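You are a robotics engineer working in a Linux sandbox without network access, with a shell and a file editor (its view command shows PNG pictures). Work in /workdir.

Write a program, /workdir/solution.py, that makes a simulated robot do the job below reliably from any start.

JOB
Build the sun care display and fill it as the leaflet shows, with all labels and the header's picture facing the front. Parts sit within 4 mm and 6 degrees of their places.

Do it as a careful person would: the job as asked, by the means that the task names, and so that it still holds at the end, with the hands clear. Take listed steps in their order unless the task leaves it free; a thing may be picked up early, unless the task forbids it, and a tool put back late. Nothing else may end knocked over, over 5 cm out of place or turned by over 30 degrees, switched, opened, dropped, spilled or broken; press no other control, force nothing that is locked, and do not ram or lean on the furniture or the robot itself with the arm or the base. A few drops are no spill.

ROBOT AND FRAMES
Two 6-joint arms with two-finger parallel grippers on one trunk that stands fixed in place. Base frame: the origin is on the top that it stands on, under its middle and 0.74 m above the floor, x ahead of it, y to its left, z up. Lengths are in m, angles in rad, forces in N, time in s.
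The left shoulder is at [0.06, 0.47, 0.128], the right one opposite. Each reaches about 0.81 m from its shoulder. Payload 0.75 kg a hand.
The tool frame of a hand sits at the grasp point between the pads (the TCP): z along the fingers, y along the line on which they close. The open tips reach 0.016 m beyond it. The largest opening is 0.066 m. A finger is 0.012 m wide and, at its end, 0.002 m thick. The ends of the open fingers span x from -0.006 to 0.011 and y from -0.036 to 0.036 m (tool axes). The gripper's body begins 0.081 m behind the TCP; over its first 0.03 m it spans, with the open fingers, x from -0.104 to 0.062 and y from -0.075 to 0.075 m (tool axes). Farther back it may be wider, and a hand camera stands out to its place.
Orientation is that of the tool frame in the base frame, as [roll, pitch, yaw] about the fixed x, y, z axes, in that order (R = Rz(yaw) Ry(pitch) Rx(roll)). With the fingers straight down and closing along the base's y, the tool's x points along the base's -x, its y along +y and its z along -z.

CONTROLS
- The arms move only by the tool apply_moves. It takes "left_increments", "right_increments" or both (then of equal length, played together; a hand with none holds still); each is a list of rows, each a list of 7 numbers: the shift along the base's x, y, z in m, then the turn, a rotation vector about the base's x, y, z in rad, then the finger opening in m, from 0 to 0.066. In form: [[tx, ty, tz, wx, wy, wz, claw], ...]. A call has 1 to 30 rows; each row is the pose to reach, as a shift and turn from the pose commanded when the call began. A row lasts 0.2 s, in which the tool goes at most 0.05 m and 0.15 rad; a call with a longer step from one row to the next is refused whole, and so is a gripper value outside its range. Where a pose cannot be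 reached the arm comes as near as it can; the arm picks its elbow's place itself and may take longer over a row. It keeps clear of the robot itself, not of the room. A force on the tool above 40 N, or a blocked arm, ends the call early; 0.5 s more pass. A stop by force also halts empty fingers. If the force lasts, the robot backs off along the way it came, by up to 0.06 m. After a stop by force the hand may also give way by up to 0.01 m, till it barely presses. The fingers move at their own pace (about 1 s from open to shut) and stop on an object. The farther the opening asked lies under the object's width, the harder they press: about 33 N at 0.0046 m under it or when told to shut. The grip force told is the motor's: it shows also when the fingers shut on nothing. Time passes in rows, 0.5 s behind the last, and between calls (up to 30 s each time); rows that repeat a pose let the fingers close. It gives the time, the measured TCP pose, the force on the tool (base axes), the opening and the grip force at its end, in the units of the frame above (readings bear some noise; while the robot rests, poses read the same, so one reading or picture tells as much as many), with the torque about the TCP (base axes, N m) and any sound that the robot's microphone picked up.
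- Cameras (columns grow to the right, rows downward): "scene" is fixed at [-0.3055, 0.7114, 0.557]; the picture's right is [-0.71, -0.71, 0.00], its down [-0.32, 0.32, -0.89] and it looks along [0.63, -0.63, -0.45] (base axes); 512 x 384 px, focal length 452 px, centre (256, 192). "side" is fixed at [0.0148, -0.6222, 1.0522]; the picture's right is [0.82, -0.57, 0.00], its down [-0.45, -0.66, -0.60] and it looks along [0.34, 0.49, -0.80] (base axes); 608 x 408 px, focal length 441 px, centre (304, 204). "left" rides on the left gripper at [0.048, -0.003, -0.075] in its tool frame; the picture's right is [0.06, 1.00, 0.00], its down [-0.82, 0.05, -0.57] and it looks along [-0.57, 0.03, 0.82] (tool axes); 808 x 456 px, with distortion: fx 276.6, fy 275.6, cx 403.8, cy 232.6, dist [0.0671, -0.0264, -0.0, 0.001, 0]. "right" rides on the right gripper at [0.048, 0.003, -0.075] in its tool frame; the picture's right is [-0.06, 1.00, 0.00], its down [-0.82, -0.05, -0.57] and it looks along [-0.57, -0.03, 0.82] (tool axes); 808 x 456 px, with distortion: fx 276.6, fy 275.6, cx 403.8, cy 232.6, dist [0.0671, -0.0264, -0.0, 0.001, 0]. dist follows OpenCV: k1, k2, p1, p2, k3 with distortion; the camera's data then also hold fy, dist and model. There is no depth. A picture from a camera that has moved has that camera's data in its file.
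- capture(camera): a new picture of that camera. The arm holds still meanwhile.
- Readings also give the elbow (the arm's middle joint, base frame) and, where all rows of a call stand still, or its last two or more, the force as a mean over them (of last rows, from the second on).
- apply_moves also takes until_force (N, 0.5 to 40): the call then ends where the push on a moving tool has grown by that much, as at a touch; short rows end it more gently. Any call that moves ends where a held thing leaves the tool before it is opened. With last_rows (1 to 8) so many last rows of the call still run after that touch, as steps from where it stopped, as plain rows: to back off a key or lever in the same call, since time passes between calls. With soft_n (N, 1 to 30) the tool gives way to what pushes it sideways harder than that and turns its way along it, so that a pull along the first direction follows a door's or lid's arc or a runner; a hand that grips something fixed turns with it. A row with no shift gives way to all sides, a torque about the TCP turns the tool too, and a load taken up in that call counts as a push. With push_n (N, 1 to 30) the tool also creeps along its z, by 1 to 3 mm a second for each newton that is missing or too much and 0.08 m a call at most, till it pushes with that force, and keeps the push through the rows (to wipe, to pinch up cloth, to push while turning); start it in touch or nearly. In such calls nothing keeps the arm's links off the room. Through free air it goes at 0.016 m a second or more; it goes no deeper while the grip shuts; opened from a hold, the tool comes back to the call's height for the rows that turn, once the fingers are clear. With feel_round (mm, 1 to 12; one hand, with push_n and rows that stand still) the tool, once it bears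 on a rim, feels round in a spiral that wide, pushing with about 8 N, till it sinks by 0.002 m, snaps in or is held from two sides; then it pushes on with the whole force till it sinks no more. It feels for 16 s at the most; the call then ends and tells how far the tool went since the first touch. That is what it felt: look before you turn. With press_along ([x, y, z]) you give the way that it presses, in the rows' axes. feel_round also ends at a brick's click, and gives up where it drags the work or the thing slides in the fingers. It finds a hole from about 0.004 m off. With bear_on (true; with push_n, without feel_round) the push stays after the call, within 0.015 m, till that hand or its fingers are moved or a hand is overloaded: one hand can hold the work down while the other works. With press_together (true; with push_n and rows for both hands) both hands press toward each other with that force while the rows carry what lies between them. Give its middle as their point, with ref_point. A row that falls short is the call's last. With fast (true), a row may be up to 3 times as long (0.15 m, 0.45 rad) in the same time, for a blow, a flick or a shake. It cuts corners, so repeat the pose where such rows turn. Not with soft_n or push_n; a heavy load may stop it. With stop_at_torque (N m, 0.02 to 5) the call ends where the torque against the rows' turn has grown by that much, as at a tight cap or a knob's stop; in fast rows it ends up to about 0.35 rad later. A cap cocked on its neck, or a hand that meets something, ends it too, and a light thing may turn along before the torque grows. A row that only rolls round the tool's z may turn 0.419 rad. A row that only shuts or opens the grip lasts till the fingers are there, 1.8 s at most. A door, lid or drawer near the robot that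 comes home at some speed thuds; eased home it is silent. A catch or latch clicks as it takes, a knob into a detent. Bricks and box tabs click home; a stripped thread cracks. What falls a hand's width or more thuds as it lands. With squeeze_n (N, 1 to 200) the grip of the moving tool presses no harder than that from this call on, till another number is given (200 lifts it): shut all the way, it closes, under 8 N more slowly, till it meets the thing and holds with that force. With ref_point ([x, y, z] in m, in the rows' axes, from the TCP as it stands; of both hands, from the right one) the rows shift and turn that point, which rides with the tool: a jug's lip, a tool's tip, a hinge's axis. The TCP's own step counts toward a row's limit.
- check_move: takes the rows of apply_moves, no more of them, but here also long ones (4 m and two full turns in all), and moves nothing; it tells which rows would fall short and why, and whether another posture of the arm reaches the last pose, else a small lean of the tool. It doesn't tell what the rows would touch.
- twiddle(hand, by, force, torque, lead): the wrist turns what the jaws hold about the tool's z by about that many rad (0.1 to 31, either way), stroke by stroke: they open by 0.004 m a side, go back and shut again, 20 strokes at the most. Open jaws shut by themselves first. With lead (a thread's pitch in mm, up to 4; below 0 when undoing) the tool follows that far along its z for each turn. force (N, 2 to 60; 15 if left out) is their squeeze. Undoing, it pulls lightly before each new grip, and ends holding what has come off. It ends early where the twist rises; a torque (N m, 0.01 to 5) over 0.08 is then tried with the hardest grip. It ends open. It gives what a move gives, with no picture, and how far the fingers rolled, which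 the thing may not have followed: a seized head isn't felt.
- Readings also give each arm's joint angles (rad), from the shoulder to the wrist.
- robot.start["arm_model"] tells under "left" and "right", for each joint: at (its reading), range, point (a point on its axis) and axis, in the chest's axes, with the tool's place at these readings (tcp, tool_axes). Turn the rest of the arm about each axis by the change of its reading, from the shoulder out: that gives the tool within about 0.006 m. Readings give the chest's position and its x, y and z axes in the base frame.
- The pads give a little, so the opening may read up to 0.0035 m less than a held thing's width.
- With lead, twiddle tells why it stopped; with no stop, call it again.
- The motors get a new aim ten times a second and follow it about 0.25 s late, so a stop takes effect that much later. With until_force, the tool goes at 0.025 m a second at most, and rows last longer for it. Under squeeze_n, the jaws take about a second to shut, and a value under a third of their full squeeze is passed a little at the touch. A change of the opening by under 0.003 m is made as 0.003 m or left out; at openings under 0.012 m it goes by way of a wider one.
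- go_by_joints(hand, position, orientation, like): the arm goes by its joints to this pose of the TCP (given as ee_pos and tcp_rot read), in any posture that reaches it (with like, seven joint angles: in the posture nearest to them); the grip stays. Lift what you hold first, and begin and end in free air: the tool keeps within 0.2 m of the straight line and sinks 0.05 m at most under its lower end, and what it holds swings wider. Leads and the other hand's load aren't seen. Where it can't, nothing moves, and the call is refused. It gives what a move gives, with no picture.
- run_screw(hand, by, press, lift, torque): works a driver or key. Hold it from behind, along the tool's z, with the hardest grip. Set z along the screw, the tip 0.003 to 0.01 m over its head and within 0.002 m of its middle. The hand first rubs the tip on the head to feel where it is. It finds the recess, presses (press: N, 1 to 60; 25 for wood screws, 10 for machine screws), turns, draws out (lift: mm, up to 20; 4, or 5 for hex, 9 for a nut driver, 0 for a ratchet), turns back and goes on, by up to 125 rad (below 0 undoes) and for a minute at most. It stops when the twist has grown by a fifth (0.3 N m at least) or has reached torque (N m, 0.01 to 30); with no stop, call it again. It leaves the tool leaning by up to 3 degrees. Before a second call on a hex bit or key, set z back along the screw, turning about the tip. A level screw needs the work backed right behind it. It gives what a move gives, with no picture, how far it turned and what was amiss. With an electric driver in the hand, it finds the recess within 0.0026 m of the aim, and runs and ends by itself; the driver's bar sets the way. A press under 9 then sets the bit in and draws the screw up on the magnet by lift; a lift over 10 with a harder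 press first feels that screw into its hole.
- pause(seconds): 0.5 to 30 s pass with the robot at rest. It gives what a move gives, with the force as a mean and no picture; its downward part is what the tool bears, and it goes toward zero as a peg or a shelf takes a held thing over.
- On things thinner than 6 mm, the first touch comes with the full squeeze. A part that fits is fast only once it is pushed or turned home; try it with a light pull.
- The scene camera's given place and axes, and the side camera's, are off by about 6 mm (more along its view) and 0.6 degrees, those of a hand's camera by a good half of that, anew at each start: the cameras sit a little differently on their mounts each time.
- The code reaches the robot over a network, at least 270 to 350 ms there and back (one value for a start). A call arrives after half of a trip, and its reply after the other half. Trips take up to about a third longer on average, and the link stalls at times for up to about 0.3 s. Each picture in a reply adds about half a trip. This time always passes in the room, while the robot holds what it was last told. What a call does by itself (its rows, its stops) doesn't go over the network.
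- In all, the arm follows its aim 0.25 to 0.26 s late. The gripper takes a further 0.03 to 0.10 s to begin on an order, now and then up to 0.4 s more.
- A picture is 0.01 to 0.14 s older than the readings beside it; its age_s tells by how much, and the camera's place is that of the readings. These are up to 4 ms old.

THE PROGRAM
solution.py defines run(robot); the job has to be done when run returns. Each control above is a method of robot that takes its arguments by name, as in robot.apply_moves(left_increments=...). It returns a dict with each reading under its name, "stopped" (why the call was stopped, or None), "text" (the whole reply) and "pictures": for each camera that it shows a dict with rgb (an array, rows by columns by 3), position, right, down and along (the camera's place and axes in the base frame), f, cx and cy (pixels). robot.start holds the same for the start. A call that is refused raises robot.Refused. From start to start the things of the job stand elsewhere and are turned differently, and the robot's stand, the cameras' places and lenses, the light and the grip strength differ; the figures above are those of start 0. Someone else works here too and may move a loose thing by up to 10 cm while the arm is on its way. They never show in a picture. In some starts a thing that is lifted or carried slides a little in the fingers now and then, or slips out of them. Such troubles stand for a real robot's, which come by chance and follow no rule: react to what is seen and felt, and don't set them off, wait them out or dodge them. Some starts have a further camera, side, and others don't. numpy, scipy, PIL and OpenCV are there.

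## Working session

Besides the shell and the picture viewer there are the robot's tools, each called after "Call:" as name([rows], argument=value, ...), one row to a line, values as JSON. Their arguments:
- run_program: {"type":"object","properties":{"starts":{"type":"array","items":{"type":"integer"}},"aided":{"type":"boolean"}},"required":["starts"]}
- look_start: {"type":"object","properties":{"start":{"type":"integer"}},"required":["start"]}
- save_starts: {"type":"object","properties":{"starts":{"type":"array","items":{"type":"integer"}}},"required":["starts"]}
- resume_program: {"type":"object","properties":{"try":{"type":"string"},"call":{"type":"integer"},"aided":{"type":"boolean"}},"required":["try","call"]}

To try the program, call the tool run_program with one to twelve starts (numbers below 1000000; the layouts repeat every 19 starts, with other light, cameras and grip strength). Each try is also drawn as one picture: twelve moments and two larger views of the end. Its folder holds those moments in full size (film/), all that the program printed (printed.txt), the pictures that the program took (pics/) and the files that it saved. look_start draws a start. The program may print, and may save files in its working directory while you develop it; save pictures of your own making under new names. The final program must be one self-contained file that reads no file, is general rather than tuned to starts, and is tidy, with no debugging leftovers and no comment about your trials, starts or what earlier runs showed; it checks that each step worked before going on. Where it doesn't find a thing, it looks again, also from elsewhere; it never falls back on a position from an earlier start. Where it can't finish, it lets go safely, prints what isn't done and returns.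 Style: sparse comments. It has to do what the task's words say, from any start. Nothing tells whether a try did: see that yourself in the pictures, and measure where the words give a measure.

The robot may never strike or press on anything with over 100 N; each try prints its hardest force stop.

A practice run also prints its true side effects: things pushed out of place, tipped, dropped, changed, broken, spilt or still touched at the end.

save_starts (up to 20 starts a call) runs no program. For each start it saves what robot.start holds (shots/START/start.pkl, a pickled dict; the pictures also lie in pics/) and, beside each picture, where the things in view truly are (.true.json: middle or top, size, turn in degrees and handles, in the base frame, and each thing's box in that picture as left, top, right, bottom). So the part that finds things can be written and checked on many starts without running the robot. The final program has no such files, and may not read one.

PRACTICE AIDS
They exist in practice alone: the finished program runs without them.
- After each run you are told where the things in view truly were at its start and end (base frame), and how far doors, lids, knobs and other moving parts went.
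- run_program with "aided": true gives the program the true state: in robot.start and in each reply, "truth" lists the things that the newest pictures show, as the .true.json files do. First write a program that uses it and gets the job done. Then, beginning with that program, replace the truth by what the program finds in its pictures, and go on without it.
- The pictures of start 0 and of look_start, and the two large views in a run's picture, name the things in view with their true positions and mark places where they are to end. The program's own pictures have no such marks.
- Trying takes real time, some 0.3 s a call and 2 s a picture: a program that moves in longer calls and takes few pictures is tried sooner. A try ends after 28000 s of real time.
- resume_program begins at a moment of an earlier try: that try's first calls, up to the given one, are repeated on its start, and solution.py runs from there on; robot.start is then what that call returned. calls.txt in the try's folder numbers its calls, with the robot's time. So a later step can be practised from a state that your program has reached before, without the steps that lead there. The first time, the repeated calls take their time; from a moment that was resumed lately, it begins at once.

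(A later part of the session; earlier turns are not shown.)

```bash
cd /workdir && cat src/f_arm.py src/g_room.py
```

```text
# ---------------------------------------------------------------- arms

SIDE = {"left": 1, "right": -1}
UPPER, ELBOW_OUT, FORE, HAND = 0.3, 0.0597, 0.2999, 0.1997
LOW = np.array([-1.3, -1.2, 0.42, -2.2, 0.25, -2.95])
HIGH = np.array([1.3, 1.18, 2.85, 2.2, 2.13, 2.95])
OPEN = 0.066
STILL = np.array([0.5, 0.6, 0.8, 1.5, 1.5, 3.0]) * 1e-3


def frames(q, shoulder):
    """Tool poses, elbows and wrists for rows of joint angles."""
    q = np.atleast_2d(q)
    c, s, zero = np.cos(q), np.sin(q), np.zeros(len(q))

    def about(axis, j):
        rows = ([c[:, j], zero, s[:, j], zero, zero + 1, zero, -s[:, j], zero, c[:, j]] if axis == "y" else
                [c[:, j], -s[:, j], zero, s[:, j], c[:, j], zero, zero, zero, zero + 1])
        return np.stack(rows, 1).reshape(-1, 3, 3)

    upper = about("z", 0) @ about("y", 1)
    fore = upper @ about("y", 2)
    elbow = shoulder + upper @ [ELBOW_OUT, 0, UPPER]
    wrist = elbow + fore[:, :, 2] * FORE
    T = np.tile(np.eye(4), (len(q), 1, 1))
    T[:, :3, :3] = fore @ about("z", 3) @ about("y", 4) @ about("z", 5)
    T[:, :3, 3] = wrist + T[:, :3, 2] * HAND
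    return T, elbow, wrist


def angles(T, shoulder):
    """Joint angles for tool poses, with the elbow up; NaN where out of reach."""
    w = T[..., :3, 3] - T[..., :3, 2] * HAND - shoulder
    waist, out = np.arctan2(w[..., 1], w[..., 0]), np.hypot(w[..., 0], w[..., 1])
    a, bend = np.hypot(ELBOW_OUT, UPPER), np.arctan2(ELBOW_OUT, UPPER)
    cos = (out ** 2 + w[..., 2] ** 2 - a * a - FORE ** 2) / (2 * a * FORE)
    e = np.arccos(np.where(np.abs(cos) <= 1, cos, np.nan))
    lift = np.arctan2(out, w[..., 2]) - np.arctan2(FORE * np.sin(e), a + FORE * np.cos(e)) - bend
    pitch = lift + e + bend
    c0, s0, c1, s1 = np.cos(waist), np.sin(waist), np.cos(pitch), np.sin(pitch)
    fore = np.stack([np.stack([c0 * c1, s0 * c1, -s1], -1), np.stack([-s0, c0, 0 * c0], -1),
                     np.stack([c0 * s1, s0 * s1, c1], -1)], -2)
    M = fore @ T[..., :3, :3]
    return np.stack([waist, lift, e + bend, np.arctan2(M[..., 1, 2], M[..., 0, 2]),
                     np.arccos(np.clip(M[..., 2, 2], -1, 1)), np.arctan2(M[..., 2, 1], -M[..., 2, 0])], -1)


def within(q):
    return ((q >= LOW) & (q <= HIGH)).all(-1)


class Arm:
    """One arm, steered in its joints so that their sag and friction can be made up for."""

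    def __init__(self, robot, hand, belief):
        self.robot, self.hand, self.side = robot, hand, SIDE[hand]
        self.shoulder = np.array(robot.start["arm_model"][hand]["point"][1]) + robot.start["chest position"]
        self.bias = JointErrors(belief, self, None, [0.8, 0.6, 0.8, 1.8, 1.8, 2.5])
        self.wrist = JointErrors(belief, self, self.bias, [0.06, 0.07, 0.07, 0.12, 0.12, 0.12])
        self.camera = Frame(belief, self.wrist, MOUNT[hand], spread(3.5, 0.35))
        self.lens = Errors(belief, [0.007, 1, 1, 0, 0, 0])
        self.reading, self.sample = None, None
        self.aim, self.jaw, self.load = None, OPEN, None
        self.way = np.zeros(6)
        self.drag = np.array([2.5, 18.5, 7.0, 1.5, 4.5, 3.0]) * 1e-3
        self.droop, self.fit = np.zeros(6), np.tile(np.eye(2) * 0.002 ** 2, (6, 1, 1))
        self.read(robot.start)

    def read(self, reply):
        T = pose(reply[self.hand + "_ee_pos"], Rotation.from_euler("xyz", reply[self.hand + "_tcp_rot"]).as_matrix())
        before, self.reading = self.reading, angles(T, self.shoulder)
        if before is not None:
            self.wrist.fade(np.exp(-0.05 - np.linalg.norm(self.reading - before) / 0.5))
        self.gap = reply[self.hand + "_finger_gap"]

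    @property
    def error(self):
        return self.bias.x + self.wrist.x

    @property
    def q(self):
        return self.reading + self.error

    @property
    def tool(self):
        return self.pose_at(self.q)

    def pose_at(self, q):
        return frames(q, self.shoulder)[0][0]

    def camera_at(self, reading):
        return self.pose_at(reading + self.bias.x) @ self.camera.local

    def solve(self, T):
        q = angles(T, self.shoulder)
        return q if within(q) else None

    def command(self, q, way):
        """What to ask of the joints so that they come to rest at q when turning these ways."""
        T, elbow, wrist = (v[0] for v in frames(q, self.shoulder))
        out = np.array([np.cos(q[0]), np.sin(q[0]), 0])
        e, w, t = ((p - self.shoulder) @ out for p in (elbow, wrist, T[:3, 3]))
        weight = 3.9 * e + 4.4 * (e + w) + 3.9 * (w + t), 4.4 * (w - e) + 3.9 * (w + t - 2 * e)
        sag = np.array([0, 2.8 * weight[0], 2.4 * weight[1], 0, 0, 0]) * 1e-3 + self.droop
        drag = self.drag * [1, 0.66 + 0.045 * weight[0], 1, 1, 1, 1]
        return q - self.error - sag + drag * way

    def anchor(self):
        """Makes the commanded pose known, leaving the arm where it is."""
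        self.aim, self.way = self.command(self.q, 0), np.zeros(6)
        T = self.pose_at(self.aim)
        like = np.insert(self.aim * [-self.side, 1, 1, -self.side, 1, -self.side], 2, 0)
        self.read(self.robot.go_by_joints(hand=self.hand, position=T[:3, 3].tolist(), like=like.tolist(),
                                          orientation=Rotation.from_matrix(T[:3, :3]).as_euler("xyz").tolist()))

    def play(self, aims, jaw=None, **options):
        """Runs joint commands as rows. Returns why they were cut short, or None."""
        if self.aim is None:
            self.anchor()
        self.jaw = self.jaw if jaw is None else float(np.clip(jaw, 0, OPEN))
        rows, last = [], self.aim
        for aim in aims:
            step = offset(self.pose_at(last), self.pose_at(aim))
            n = int(max(np.linalg.norm(step[:3]) / 0.047, np.linalg.norm(step[3:]) / 0.143)) + 1
            rows += [last + (aim - last) * (k + 1) / n for k in range(n)]
            last = aim
        for first in range(0, len(rows), 30):
            part, start = rows[first:first + 30], self.pose_at(self.aim)
            moves = [[*map(float, T[:3, 3] - start[:3, 3]), *map(float, turn_of(T @ inv(start))), self.jaw]
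                     for T in frames(part, self.shoulder)[0]]
            reply = self.robot.apply_moves(**{self.hand + "_increments": moves}, **options)
            self.read(reply)
            self.aim = part[-1]
            if reply["stopped"] or "out of reach" in reply["text"]:
                self.anchor()
                return reply["stopped"] or "out of reach"
        return None

    def follow(self, path, speed=1.0, jaw=None, free=True):
        """Goes through joint waypoints, easing in and out."""
        if self.aim is None:
            self.anchor()
        speed = np.repeat(np.broadcast_to(speed, len(path)), 8)
        path = np.vstack([self.q, path])
        fine = np.vstack([np.linspace(a, b, 8, endpoint=False) for a, b in zip(path, path[1:])] + [path[-1]])
        T = frames(fine, self.shoulder)[0]
        shift = np.linalg.norm(np.diff(T[:, :3, 3], axis=0), axis=1)
        angle = Rotation.from_matrix(T[1:, :3, :3] @ T[:-1, :3, :3].transpose(0, 2, 1)).magnitude()
        length = np.r_[0, np.cumsum(np.maximum(shift / 0.04, angle / 0.13) / speed + 1e-9)]
        n = int(np.ceil(length[-1])) + 2
        pace = np.minimum(1, np.minimum(np.arange(n) + 0.7, np.arange(n)[::-1] + 0.35) / 2)
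        marks = np.cumsum(pace) / pace.sum() * length[-1]
        rows = np.vstack([self.q, np.stack([np.interp(marks, length, fine[:, j]) for j in range(6)], 1)])
        aims = []
        for k in range(1, n + 1):
            coming = rows[min(k + 2, n)] - rows[max(min(k - 1, n - 4), 0)]
            moving = np.abs(coming) > STILL
            self.way = np.where(moving, np.sign(coming), self.way)
            if k == 1:
                aims.append((self.aim + self.command(rows[0], self.way)) / 2)
            aims.append(self.command(rows[k], self.way))
        stopped = self.play(aims, jaw)
        if free and not stopped:
            self.adapt(moving, speed[-1] * min(1.0, length[-1] / 3), np.linalg.norm(path[-1] - path[0]))
        return stopped

    def adapt(self, moved, speed, distance):
        """Learns each joint's droop and drag from where it came to rest."""
        miss = np.clip(self.aim - self.command(self.q, self.way), -0.015, 0.015)
        self.fit[:, 0, 0] += (0.0005 + 0.004 * min(distance, 1.0)) ** 2
        self.fit[:, 1, 1] += 0.0003 ** 2
        for j in np.flatnonzero(moved):
            slope = np.array([-1.0, self.way[j]])
            gain = self.fit[j] @ slope / (slope @ self.fit[j] @ slope + (0.001 + 0.008 * speed) ** 2)
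            self.fit[j] -= np.outer(gain, slope @ self.fit[j])
            self.droop[j] += gain[0] * miss[j]
            self.drag[j] = max(self.drag[j] + gain[1] * miss[j], 0)

    def line(self, T, speed=0.4, jaw=None, free=True):
        """Goes straight to a tool pose."""
        start = self.tool
        step = offset(start, T)
        n = int(np.linalg.norm(step[:3]) / 0.015 + np.linalg.norm(step[3:]) / 0.1) + 1
        path = angles(np.array([between(start, T, (k + 1) / n) for k in range(n)]), self.shoulder)
        if np.isnan(path).any() or np.abs(np.diff(np.vstack([self.q, path]), axis=0)).max() > 1:
            raise Trouble("the way is out of reach")
        return self.follow(path, speed, jaw, free)

    def settle(self, T, point=(0, 0, 0), tolerance=(0.6, 0.6, 1.5), tries=5):
        """Corrects till a point of the tool is within so many mm, along the base's axes, of its place under T."""
        for _ in range(tries):
            miss = (apply(self.tool, point) - apply(T, point)) / MM / tolerance
            if max(np.hypot(*miss[:2]), abs(miss[2])) < 1 and np.linalg.norm(offset(self.tool, T)[3:]) < 1.0 * DEG:
                return True
            self.line(T, 0.15)
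        return False

    def set_jaw(self, jaw, **options):
        if self.aim is None:
            self.anchor()
        return self.play([self.aim], jaw, **options)

    def view(self, picture):
        view = View(picture, self.lens.x)
        view.arm, view.reading = self, self.reading
        mask_fingers(view, self.camera.local, self.gap)
        return view

    def look(self):
        return self.view(self.robot.capture(camera=self.hand)["pictures"][self.hand])


# ---------------------------------------------------------------- keeping clear

# x, y, z and radius in mm; for a finger y counts outward from its pad
FINGER = np.array([(1.5, 1, 13, 2.5), (6.5, 1, 13, 2.5), (-1.5, 2.5, 6, 3.5), (8.5, 2.5, 6, 3.5), (-4, 4.5, -4, 4.5),
                   (10, 4.5, -4, 4.5), (-8, 7.5, -16, 6.5), (12, 7.5, -16, 6.5), (-13, 11, -30, 8.5), (15, 11, -30, 8.5),
                   (-18, 15, -46, 11), (17, 15, -46, 11), (-13, 17, -66, 14), (8, 17, -66, 14)]) * MM
BODY = np.array([(x, y, -96, 18) for x in (-19, 9) for y in (-60, -30, 0, 30, 60)]
                + [(x, y, -124, 26) for x in (-80, -103) for y in (-13, 13)]
                + [(47, 0, -88, 16), (28, 0, -93, 14), (-50, 0, -128, 20), (-8, 0, -122, 32), (0, 0, -165, 36), (0, 0, -200, 38)]) * MM
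BODY_SOLIDS = [Solid(lattice(*sides) * MM) for sides in (
    ((-35, 25), (-77, 77), (-105, -78)), ((20, 62), (-10, 10), (-100, -75)),
    ((-127, -30), (-35, 35), (-147, -100)), ((-40, 30), (-30, 30), (-230, -100)))]
FIXED = [Solid(np.vstack([ellipse(r, r, z, x, y, 12) for r, z, x, y in rings]) * MM) for rings in (
    [(56, 0, 0, 0), (56, 45, 0, 0), (46, 80, 15, -5)], [(42, 50, 25, -10), (42, 700, -187, -10)])]
FEET = [Solid(np.vstack([ellipse(r, r, z, n=12) for r, z in rings]) * MM) for rings in (
    [(105, 0), (105, 18)], [(70, 0), (70, 85), (55, 165)])]
TRAVEL = 0.135


def hand_balls(gap):
    fingers = [(FINGER + [0, gap / 2, 0, 0]) * [1, s, 1, 1] for s in (-1, 1)]
    return np.vstack(fingers + [BODY])


def arm_bodies(arm):
    """An arm as it stands, as (pose, solids)."""
    T, elbow, wrist = (v[0] for v in frames(arm.q, arm.shoulder))
    finger = np.vstack([lattice((-1, 9), (0, 2), [16]), lattice((-32, 30), (6, 28), [-52]), lattice((-26, 20), (6, 30), [-78])])
    fingers = [Solid((finger * MM + [0, arm.gap / 2, 0]) * [1, s, 1]) for s in (-1, 1)]
    cube = lattice(*[(-0.036, 0.036)] * 3) @ rz(arm.q[0]).T
    bend = elbow - rz(arm.q[0]) @ ry(arm.q[1]) @ X_AXIS * ELBOW_OUT
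    links = [Solid(np.vstack([a + cube, b + cube])) for a, b in ((arm.shoulder, bend), (bend, elbow), (elbow, wrist))]
    return [(T, fingers + BODY_SOLIDS), (np.eye(4), links)]


class Room:
    """What an arm has to keep clear of: bodies given as (pose, solids), the table and itself."""

    REACH = 0.06

    def __init__(self, arm, bodies):
        self.arm, self.solids = arm, []
        for T, solids in bodies:
            for solid in solids:
                corners = apply(T, solid.corners)
                self.solids.append((corners.min(0), corners.max(0), (solid.planes @ inv(T)).T))

    def gaps(self, points, radii):
        """How far balls are from the bodies."""
        flat, radii = points.reshape(-1, 3), np.broadcast_to(radii, points.shape[:-1]).ravel()
        axes, reach = flat.T.copy(), radii + self.REACH
        above, below = axes + reach, axes - reach
        gaps = np.full(len(flat), self.REACH)
        for low, high, planes in self.solids:
            near = np.flatnonzero((below[2] < high[2]) & (above[1] > low[1]) & (below[1] < high[1])
                                  & (above[0] > low[0]) & (below[0] < high[0]) & (above[2] > low[2]))
            if len(near):
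                gaps[near] = np.minimum(gaps[near], (flat[near] @ planes[:3] + planes[3]).max(1) - radii[near])
        return gaps.reshape(points.shape[:-1])

    def clearance(self, q, balls):
        """For rows of joint angles: the least gap, the height of the hand's lowest point, and the tool poses."""
        T, elbow, wrist = frames(q, self.arm.shoulder)
        points = balls[:, :3] @ T[:, :3, :3].transpose(0, 2, 1) + T[:, None, :3, 3]
        forearm = elbow[:, None] + np.linspace(0, 0.82, 6)[:, None] * (wrist - elbow)[:, None]
        gap = self.gaps(np.concatenate([points, forearm], 1), np.r_[balls[:, 3], np.full(6, 0.037)]).min(1)
        upper, away = elbow - self.arm.shoulder, points - self.arm.shoulder
        along = np.clip((away * upper[:, None]).sum(2) / (upper * upper).sum(1)[:, None], 0, 1)
        own = np.linalg.norm(away - along[..., None] * upper[:, None], axis=2) - balls[:, 3] - 0.04
        return np.minimum(gap, own.min(1)), (points[..., 2] - balls[:, 3]).min(1), T

    def route(self, goal, balls, up=None):
        """Joint waypoints to a goal that keep well clear and high, with a speed for each; None if there are none."""
        start, rng = self.arm.q, np.random.default_rng(0)
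        share = (1 - np.cos(np.linspace(0, np.pi, 30))) / 2
        knots = np.array([0, 0.06, 0.3, 0.7, 0.94, 1])
        hats = np.stack([np.interp(share, knots, row) for row in np.eye(6)[1:-1]], 1)
        ends = [self.clearance(q, balls) for q in (start, goal)]
        first, last = (min(gap[0], low[0]) for gap, low, _ in ends)
        tilt = 0 if up is None else max(np.arccos(np.clip(T[0, 2, :3] @ up, -1, 1)) for _, _, T in ends)

        def judge(bends):
            paths = start + share[:, None] * (goal - start) + hats @ bends
            paths[:, 1:-1] = np.clip(paths[:, 1:-1], LOW, HIGH)
            gap, low, T = (v.reshape(paths.shape[:2] + v.shape[1:]) for v in self.clearance(paths.reshape(-1, 6), balls))
            move = np.diff(T, axis=1)
            shift = np.linalg.norm(move[..., :3, 3], axis=2)
            step = shift + 0.08 * np.linalg.norm(move[..., :3, :3], axis=(2, 3))
            gone = np.pad(np.cumsum(step, 1), ((0, 0), (1, 0)))
            needed = np.minimum(0.014, np.minimum(first + 0.12 * gone, last + 0.12 * (gone[:, -1:] - gone))) - 0.0015
            short = np.maximum(needed - np.minimum(gap, low), 0).max(1)
            price = 1 + 12 * np.maximum(1 - gap / 0.05, 0) ** 2
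            if up is not None:
                price += 6 * np.maximum(np.arccos(np.clip(T[..., 2, :3] @ up, -1, 1)) - tilt, 0) ** 2
            sweep = np.linalg.norm(move[..., :2, 3], axis=2) + 0.5 * (step - shift)
            cost = ((price[:, 1:] + price[:, :-1]) / 2 * step + 25 * np.clip(1 - low[:, 1:] / TRAVEL, 0, 0.4) * sweep).sum(1)
            return cost + 300 * short + 3 * (short > 0), short, paths, np.minimum(gap, low)

        def raised(q, height):
            lifted = self.arm.solve(shifted(self.arm.pose_at(q), UP * height))
            return lifted - q if lifted is not None else np.array([0, -2.0, 0.6, 0, 1.0, 0]) * height

        pool = [np.zeros((4, 6))]
        for a in (0, 0.05, 0.11, 0.2):
            for b in (0, 0.05, 0.11, 0.2):
                up0, up1 = raised(start, a), raised(goal, b)
                way = goal - start
                pool.append([up0 - 0.06 * way, 0.7 * up0 + 0.3 * up1, 0.3 * up0 + 0.7 * up1, up1 + 0.06 * way])
        pool, size = np.array(pool), 0.25
        for turns in range(16):
            cost, short, paths, gap = judge(pool)
            order = np.argsort(cost)
            best = order[0]
            if short[best] == 0 and (turns >= 4 or gap[best].min() > 0.045 and not pool[best].any()):
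                return paths[best], np.interp(gap[best], [0.005, 0.045], [0.25, 1.0])
            noise = rng.normal(size=(40, 4, 6)) * (rng.random((40, 4, 1)) < 0.5) + 0.7 * rng.normal(size=(40, 1, 6)) * [[0.3], [1], [1], [0.3]]
            children = pool[order[rng.integers(0, 4, 40)]] + noise * size * rng.random((40, 1, 1)) ** 2
            pool, size = np.vstack([pool[order[:4]], children]), size * (0.75 if short[best] == 0 else 1.08)
        return None
```

```bash
cd /workdir && cat src/h_eyes.py
```

```text
# ---------------------------------------------------------------- finding things

ON_TABLE = spread([3, 3, 0.15], [0.08, 0.08, 4])
BUMPED = spread([2, 2, 0], [0, 0, 2])
IN_SLOT = spread([0.8, 0.8, 0.4], [1.5, 0.6, 1.0])
PARK = np.array([-0.35, -0.35, 1.45, 0, 1.9, 0])
# waist angle, distance from the shoulder, heading and lean, for the right arm
SURVEY = [(62, 0.40, 35, 12), (68, 0.36, 95, 5), (45, 0.44, 20, 10), (50, 0.20, 60, 0), (66, 0.24, 135, 0),
          (15, 0.34, 0, 0), (10, 0.17, 10, 0), (-15, 0.30, 50, 0)]


class Thing(Frame):
    def __init__(self, belief, kind):
        super().__init__(belief)
        self.kind, self.known, self.faced = kind, False, True
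        self.depth, self.tried = 0.0, []

    @property
    def middle(self):
        return apply(self.T, self.kind.shape.middle)


class Cell:
    """The arms, the things on the table, and the means to see them."""

    def __init__(self, robot):
        self.belief, self.things = Belief(), []
        self.arms = self.left, self.right = [Arm(robot, hand, self.belief) for hand in SIDE]
        self.rng = np.random.default_rng(0)
        self.plinth = self.add(PLINTH)
        for arm in self.arms:
            arm.sample = arm.view(robot.start["pictures"][arm.hand])

    def add(self, kind):
        self.things.append(Thing(self.belief, kind))
        return self.things[-1]

    def other(self, arm):
        return self.right if arm is self.left else self.left

    def bodies(self, without=(), arm=None):
        """Everything solid as (pose, solids); with an arm given, the other arm too."""
        bodies = [(t.T, t.kind.shape.solids) for t in self.things if t.known and t not in without]
        bodies += [(np.eye(4), FIXED)] + [(pose(a.shoulder * [1, 1, 0]), FEET) for a in self.arms]
        return bodies + (arm_bodies(self.other(arm)) if arm else [])

    def blockers(self, camera, bodies):
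        back = inv(camera)
        return [(back @ T, solids) for T, solids in bodies]

    # ---- moving about

    def go(self, arm, q):
        if q is None:
            raise Trouble("a pose is out of reach")
        balls, up = hand_balls(arm.gap), None
        if arm.load:
            hull = apply(arm.load.local, arm.load.kind.hull)
            balls, up = np.vstack([balls, np.c_[hull, np.full(len(hull), MM)]]), arm.load.local[:3, 2]
        route = Room(arm, self.bodies([arm.load], arm)).route(q, balls, up)
        if route is None:
            raise Trouble("there is no clear way")
        stopped = arm.follow(route[0][1:], route[1][1:] * (0.75 if arm.load else 1.0))
        if stopped:
            raise Trouble("the arm stopped: " + stopped)

    def park(self, arm):
        q = PARK * [-arm.side, 1, 1, 1, 1, 1]
        if np.abs(arm.q - q).max() > 0.1:
            self.go(arm, q)

    def viewpoint(self, arm, thing, base=None, keys=None, wish=None):
        """The joint angles from which a picture tells most about a thing's key points, relative to a base."""
        shape, T, mount = thing.kind.shape, thing.T, arm.camera.local
        if keys is None:
            keys = shape.corners * ([0, 0, 1] if thing.kind.round else 1)
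        centre, size = apply(T, (keys.min(0) + keys.max(0)) / 2), np.linalg.norm(np.ptp(keys, axis=0))
        n = 2500
        heading, lean, aim = (self.rng.uniform(a, b, n) * DEG for a, b in ((0, 360), (0, 62), (12, 36)))
        R = Rotation.from_euler("yz", np.c_[np.pi - lean, heading]).as_matrix()
        ray = R[:, :, 2] * np.cos(aim)[:, None] - R[:, :, 0] * np.sin(aim)[:, None]
        tools = np.tile(np.eye(4), (n, 1, 1))
        tools[:, :3, :3] = R
        tools[:, :3, 3] = centre - ray * (0.11 + 0.2 * size + 0.25 * self.rng.random((n, 1)) ** 2) - R @ mount[:3, 3]
        q = angles(tools, arm.shoulder)
        q = q[within(q)]
        if not len(q):
            return None
        gap, low, tools = Room(arm, self.bodies((), arm)).clearance(q, hand_balls(OPEN))
        eyes = (tools @ mount)[:, :3, 3]
        merit = -0.12 * np.abs(q - arm.q).sum(1) - 5 * np.maximum(TRAVEL - low, 0) - 20 * np.maximum(0.04 - gap, 0)
        if wish:
            merit += wish(eyes)
        rough = merit - np.log(np.linalg.norm(eyes - centre, axis=1)) + self.rng.normal(0, 0.5, len(q))
        order = [k for k in np.argsort(-rough) if gap[k] > 0.022 and low[k] > 0.04][:36]
        doubt = self.belief.doubt(base, thing) + spread(0.3, 0.2)
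        lever = np.vstack([np.c_[np.eye(3), np.cross(p, np.eye(3))] * [[1], [1], [0.6]] for p in keys])
        watched = [(t, self.bodies([t], arm)) for t in (thing, base) if t]
        best = None, -np.inf
        for k in order:
            camera, infos = tools[k] @ mount, [0.0, 0.0]
            for j, (t, bodies) in enumerate(watched):
                X = inv(camera) @ t.T
                index, _, normals, _ = arm.sample.trace(t.kind.shape, X, self.blockers(camera, bodies))
                if len(index) < 35:
                    break
                J = arm.sample.slopes(t.kind.shape.points[index], X, normals) @ adjoint(inv(t.T) @ T)
                infos[j] = J.T @ J * min(1.0, 40 / len(J)) * 2
            if np.ndim(infos[0]):
                shake = np.linalg.inv(np.linalg.inv(spread(0.8, 0.2)) + infos[1])
                info = np.linalg.solve(np.eye(6) + infos[0] @ shake, infos[0])
                left = np.linalg.solve(np.eye(6) + doubt @ info, doubt)
                value = merit[k] - np.log(np.trace(lever @ left @ lever.T))
                if value > best[1]:
                    best = q[k], value
        return best[0]

    def look(self, arm, *things):
        """Takes a picture and follows the things in it. Returns it, and what became of each."""
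        view = arm.look()
        if arm.load is None and arm.gap > OPEN - 0.003:
            arm.sample = view
        return view, [self.track(view, thing) for thing in things]

    # ---- reading pictures

    def fit(self, view, kind, X, doubt, blockers):
        """A trustworthy fit, False if the thing is not there, None if the picture cannot tell."""
        if len(view.trace(kind.shape, X, blockers)[0]) < 30:
            return None
        fit = view.find(kind.shape, X, doubt, blockers)
        if not fit or fit.count < 20 or fit.surprise > 18 or fit.share < (0.6 if kind.paint else 0.5):
            return False
        for colour, points in list(kind.paint.items())[:1]:
            points = apply(fit.X, points)
            shown, right = view.coloured(colour, points[view.sees(points, blockers)])
            edge_on = kind is HEADER and unit(inv(fit.X)[:3, 3] - kind.shape.middle)[1] > -0.3
            if shown.sum() > 3 and right.sum() < 0.4 * shown.sum() and not edge_on:
                return False
        return fit

    def track(self, view, thing):
        camera = view.arm.camera
        X, doubt = self.belief.relate(camera, thing)[0], self.belief.doubt(camera, thing)
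        blockers = self.blockers(camera.T, self.bodies([thing], view.arm))
        fit = self.fit(view, thing.kind, X, 2 * doubt + spread(0.3, 0.15), blockers)
        if not fit:
            return fit
        self.belief.see(view.arm, thing, fit)
        if thing.kind.ink is not None:
            self.read_label(view, thing, fit.X, blockers)
        elif not thing.faced:
            self.read_patch(view, thing, fit.X, blockers)
        return True

    def read_patch(self, view, thing, X, blockers):
        """Tells a flat thing's front from its back."""
        colour, points = thing.kind.patch
        facing = -unit(inv(X)[:3, 3] - thing.kind.shape.middle)[1]
        points = apply(X, points * MM * [1, np.sign(facing), 1])
        shown, right = view.coloured(colour, points[view.sees(points, blockers, 2 * MM)])
        if abs(facing) > 0.45 and shown.sum() >= 0.7 * len(points) and not 0.25 < right.sum() / shown.sum() < 0.55:
            if (right.sum() > 0.4 * shown.sum()) != (facing > 0):
                thing.put(thing.parent, thing.local @ pose(R=rz(np.pi)), self.belief.doubt(thing.parent, thing))
            thing.faced = True

    def read_label(self, view, thing, X, blockers):
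        """Finds how a bottle is turned from its lettering."""
        around, z = np.meshgrid(np.arange(360) * DEG, np.arange(56, 31, -1.0))
        normals = np.stack([np.sin(around), -np.cos(around), 0 * z], -1)
        points, eye = (normals * 16.9 + UP * z[..., None]) * MM, inv(X)[:3, 3]
        shown = view.sees(apply(X, points.reshape(-1, 3)), blockers, MM).reshape(z.shape).all(0)
        weight = np.clip(((unit(eye - points) * normals).sum(2)[12] - 0.25) * 2.5, 0, 1) * shown
        grey = view.sample(view.project(apply(X, points)))[..., :2].mean(2)
        ink = 1 - grey / (grey[[0, 1, -1]].mean(0) + 1)
        ink = np.array([ink[a:b].mean(0) for a, b in ((3, 7), (7, 12), (14, 18), (18, 23))])
        model = np.array([np.interp(np.arange(-54, 55), np.arange(-40, 41, 2), line, 0, 0) for line in thing.kind.ink])
        window = (np.arange(360)[:, None] + np.arange(-54, 55)) % 360
        w, seen = weight[window][:, None], ink[:, window].transpose(1, 0, 2)
        seen, model = (v - (v * w).sum((1, 2), keepdims=True) / (4 * w.sum(2, keepdims=True) + 1e-9) for v in (seen, model[None]))
        power = (w * model ** 2).sum((1, 2))
        agree = (w * seen * model).sum((1, 2))
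        match = agree / np.sqrt(power * (w * seen ** 2).sum((1, 2)) + 1e-9)
        cover = weight[window][:, 20:-20].mean(1)
        match[(cover < 0.6) | (agree < 0.012 * power)] = 0
        k = match.argmax()
        thing.tried.append(apply(thing.T, eye))
        if match[k] > 0.68:
            turned = wrap(k * DEG)
            if not thing.faced or abs(turned) > 15 * DEG:
                thing.put(thing.parent, thing.local @ pose(R=rz(turned)), spread(1, [0.2, 0.2, 20]) if thing.parent is None
                          else spread(1.5, [2, 2, 20]))
            self.belief.assume(view.arm.camera, thing, X @ pose(R=rz(turned)), spread(50, [50, 50, 1.2 / cover[k] ** 2]))
            thing.faced = True

    def guesses(self, kind, views, rests):
        """The poses on the table that best explain a kind's colours in the pictures, with their scores."""
        eyes = [(view, inv(view.arm.camera_at(view.reading))) for view in views]
        main = next(iter(kind.paint))

        def poses(x):
            T = np.tile(np.eye(4), (len(x), 1, 1))
            T[:, :3, :3], T[:, :2, 3] = Rotation.from_rotvec(x[:, 2:3] * UP).as_matrix(), x[:, :2]
            return T @ np.array(rests)[x[:, 3].astype(int)]

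        def score(x):
            T, total = poses(x), 0
            for view, back in eyes:
                X, value = back @ T, 0
                for colour, points in [*kind.paint.items(), (None, kind.halo)]:
                    shown, right = view.coloured(colour or main, points @ X[:, :3, :3].transpose(0, 2, 1) + X[:, None, :3, 3])
                    value = value + ((right.mean(1) - 0.5 * shown.mean(1)) / len(kind.paint) if colour else -0.4 * right.mean(1))
                total = total + np.maximum(value, -0.15)
            return total

        seeds, grid = [], lattice(np.arange(-0.08, 0.8, 0.008), np.arange(-0.75, 0.72, 0.008), [0])
        for k, rest in enumerate(rests):
            for anchor in apply(rest, self.rng.permutation(kind.paint[main])[:3]):
                votes = [view.coloured(main, apply(back, grid + anchor * UP)) for view, back in eyes]
                votes = np.maximum(sum(1.3 * right - 0.3 * shown for shown, right in votes), 0) ** 2
                if votes.any():
                    spot = grid[self.rng.choice(len(grid), 900, p=votes / votes.sum())]
                    yaw = self.rng.uniform(-np.pi, np.pi, 900)
                    spot -= Rotation.from_rotvec(yaw[:, None] * UP).apply(anchor)
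                    seeds.append(np.c_[spot[:, :2], yaw, np.full(900, k)])
        if not seeds:
            return []
        x, room = np.vstack(seeds), Room(self.right, self.bodies())
        for size in (1, 0.6, 0.35, 0.2, 0):
            middles = poses(x) @ np.r_[kind.shape.middle, 1]
            value, best = score(x) - 9 * (room.gaps(middles[:, :3], 0) < 0), []
            for k in np.argsort(-value)[:600]:
                if len(best) < 6 and all(np.linalg.norm(middles[k] - middles[b]) > 0.03 or x[k, 3] != x[b, 3] or
                                         not kind.round and abs(wrap(x[k, 2] - x[b, 2])) > 0.6 for b in best):
                    best.append(k)
            value, x = value[best], x[best]
            if size:
                x = np.vstack([x, np.repeat(x, 70, 0) + self.rng.normal(size=(70 * len(x), 4)) * size * [0.014, 0.014, 0.25, 0]])
        return [(v, T) for v, T in zip(value, poses(x)) if v > 0.12]

    def search(self, thing, views, lying=False):
        """Looks for a thing anywhere on the table in these pictures."""
        kind, thing.known, best = thing.kind, False, (0, None)
        for value, T in self.guesses(kind, views, kind.rests if lying else kind.rests[:1])[:5]:
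            A, fits = adjoint(pose(R=T[:3, :3].T)), []
            doubt = A @ (spread([6, 6, 1], [0.4, 0.4, 8]) if lean_of(T) < 0.1 else spread([7, 7, 3], [6, 6, 8])) @ A.T
            if kind is HEADER:
                doubt += spread(0, [2, 0, 0])
            cameras = [view.arm.camera_at(view.reading) for view in views]
            for k in np.argsort([np.linalg.norm(camera[:3, 3] - T[:3, 3]) for camera in cameras]):
                X = inv(cameras[k]) @ T
                shake = self.belief.doubt(views[k].arm.camera, self.plinth) if kind is not PLINTH else spread(10, 2.5)
                shake = adjoint(inv(T) @ self.plinth.T) @ shake @ adjoint(inv(T) @ self.plinth.T).T if kind is not PLINTH else shake
                fit = self.fit(views[k], kind, X, doubt + 2 * shake, self.blockers(cameras[k], self.bodies()))
                if fit is not None:
                    fits.append((fit.merit, cameras[k] @ fit.X) if fit else (0, T))
                if len(fits) == 3:
                    break
            merit, found = max(fits, key=lambda f: f[0], default=(0, T))
            total = value + 2 * sum(f[0] for f in fits)
            if (merit > 0 or not len(kind.grips) and kind is not PLINTH) and total > best[0]:
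                best = total, found, T
        if best[1] is None:
            return False
        _, found, T = best
        if lean_of(T) < 0.1:
            thing.put(None, upright(found, T[2, 3]), ON_TABLE + spread(0, [2 * (kind is HEADER), 0, 0]))
        else:
            thing.put(None, found, spread(3, 5))
        thing.known, thing.tried, thing.faced = True, [], kind.patch is None and kind.ink is None
        return True

    # ---- getting to know the table

    def survey_pose(self, arm, waist, reach, heading, lean):
        way = rz(-arm.side * waist * DEG) @ X_AXIS
        return arm.solve(pose(arm.shoulder * [1, 1, 0] + way * reach + UP * 0.31, pointing(-arm.side * heading * DEG, lean * DEG)))

    def survey(self, arm, stations):
        """Pictures from high up; the plinth in them shows how far off the arm's readings are."""
        views = []
        for station in stations:
            q = self.survey_pose(arm, *station)
            if q is not None:
                self.go(arm, q)
                views.append(self.look(arm)[0])
                if not self.plinth.known and self.search(self.plinth, views[-1:]):
                    self.plinth.loosen(spread([20, 20, 0], [0, 0, 4]))
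                if self.plinth.known:
                    self.track(views[-1], self.plinth)
        return views

    def random_stations(self, n):
        return self.rng.uniform([-20, 0.18, -30, 0], [70, 0.48, 140, 20], (n, 4))

    def calibrate(self, arm):
        """Finds the camera's seat from the fingertips."""
        for _ in range(3):
            view = View(arm.robot.capture(camera=arm.hand)["pictures"][arm.hand], arm.lens.x)
            X, doubt = self.belief.relate(arm.camera, arm.wrist)[0], self.belief.doubt(arm.camera, arm.wrist)
            fit = view.find(finger_edges(arm.gap), X, doubt)
            if fit and fit.share > 0.6:
                self.belief.see(arm, arm.wrist, fit)
                return
            self.go(arm, self.survey_pose(arm, 20, 0.3, self.rng.uniform(0, 60), 0))
        raise Trouble("the fingertips do not show")

    def relocate(self, thing, arm, views=()):
        """Finds a thing that is not where it was, from near its last place and then from farther off."""
        near, views, thing.known = thing.middle, list(views), False
        for attempt in range(10):
            if views and self.search(thing, views[-4:], lying=True) and np.linalg.norm(thing.middle - near) < 0.16 + 0.1 * attempt:
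                return
            thing.known = False
            for _ in range(200):
                heading = self.rng.uniform(-np.pi, np.pi)
                spot = near * [1, 1, 0] + self.rng.normal(0, 0.02 + 0.015 * attempt, 3) * [1, 1, 0] - rz(heading) @ X_AXIS * 0.07
                q = arm.solve(pose(spot + UP * self.rng.uniform(0.2, 0.31), pointing(heading, self.rng.uniform(0, 0.5))))
                if q is not None and Room(arm, self.bodies((), arm)).clearance(q, hand_balls(OPEN))[0][0] > 0.04:
                    self.go(arm, q)
                    views.append(self.look(arm)[0])
                    break
        raise Trouble(f"the {thing.kind.name} is nowhere to be seen")
```

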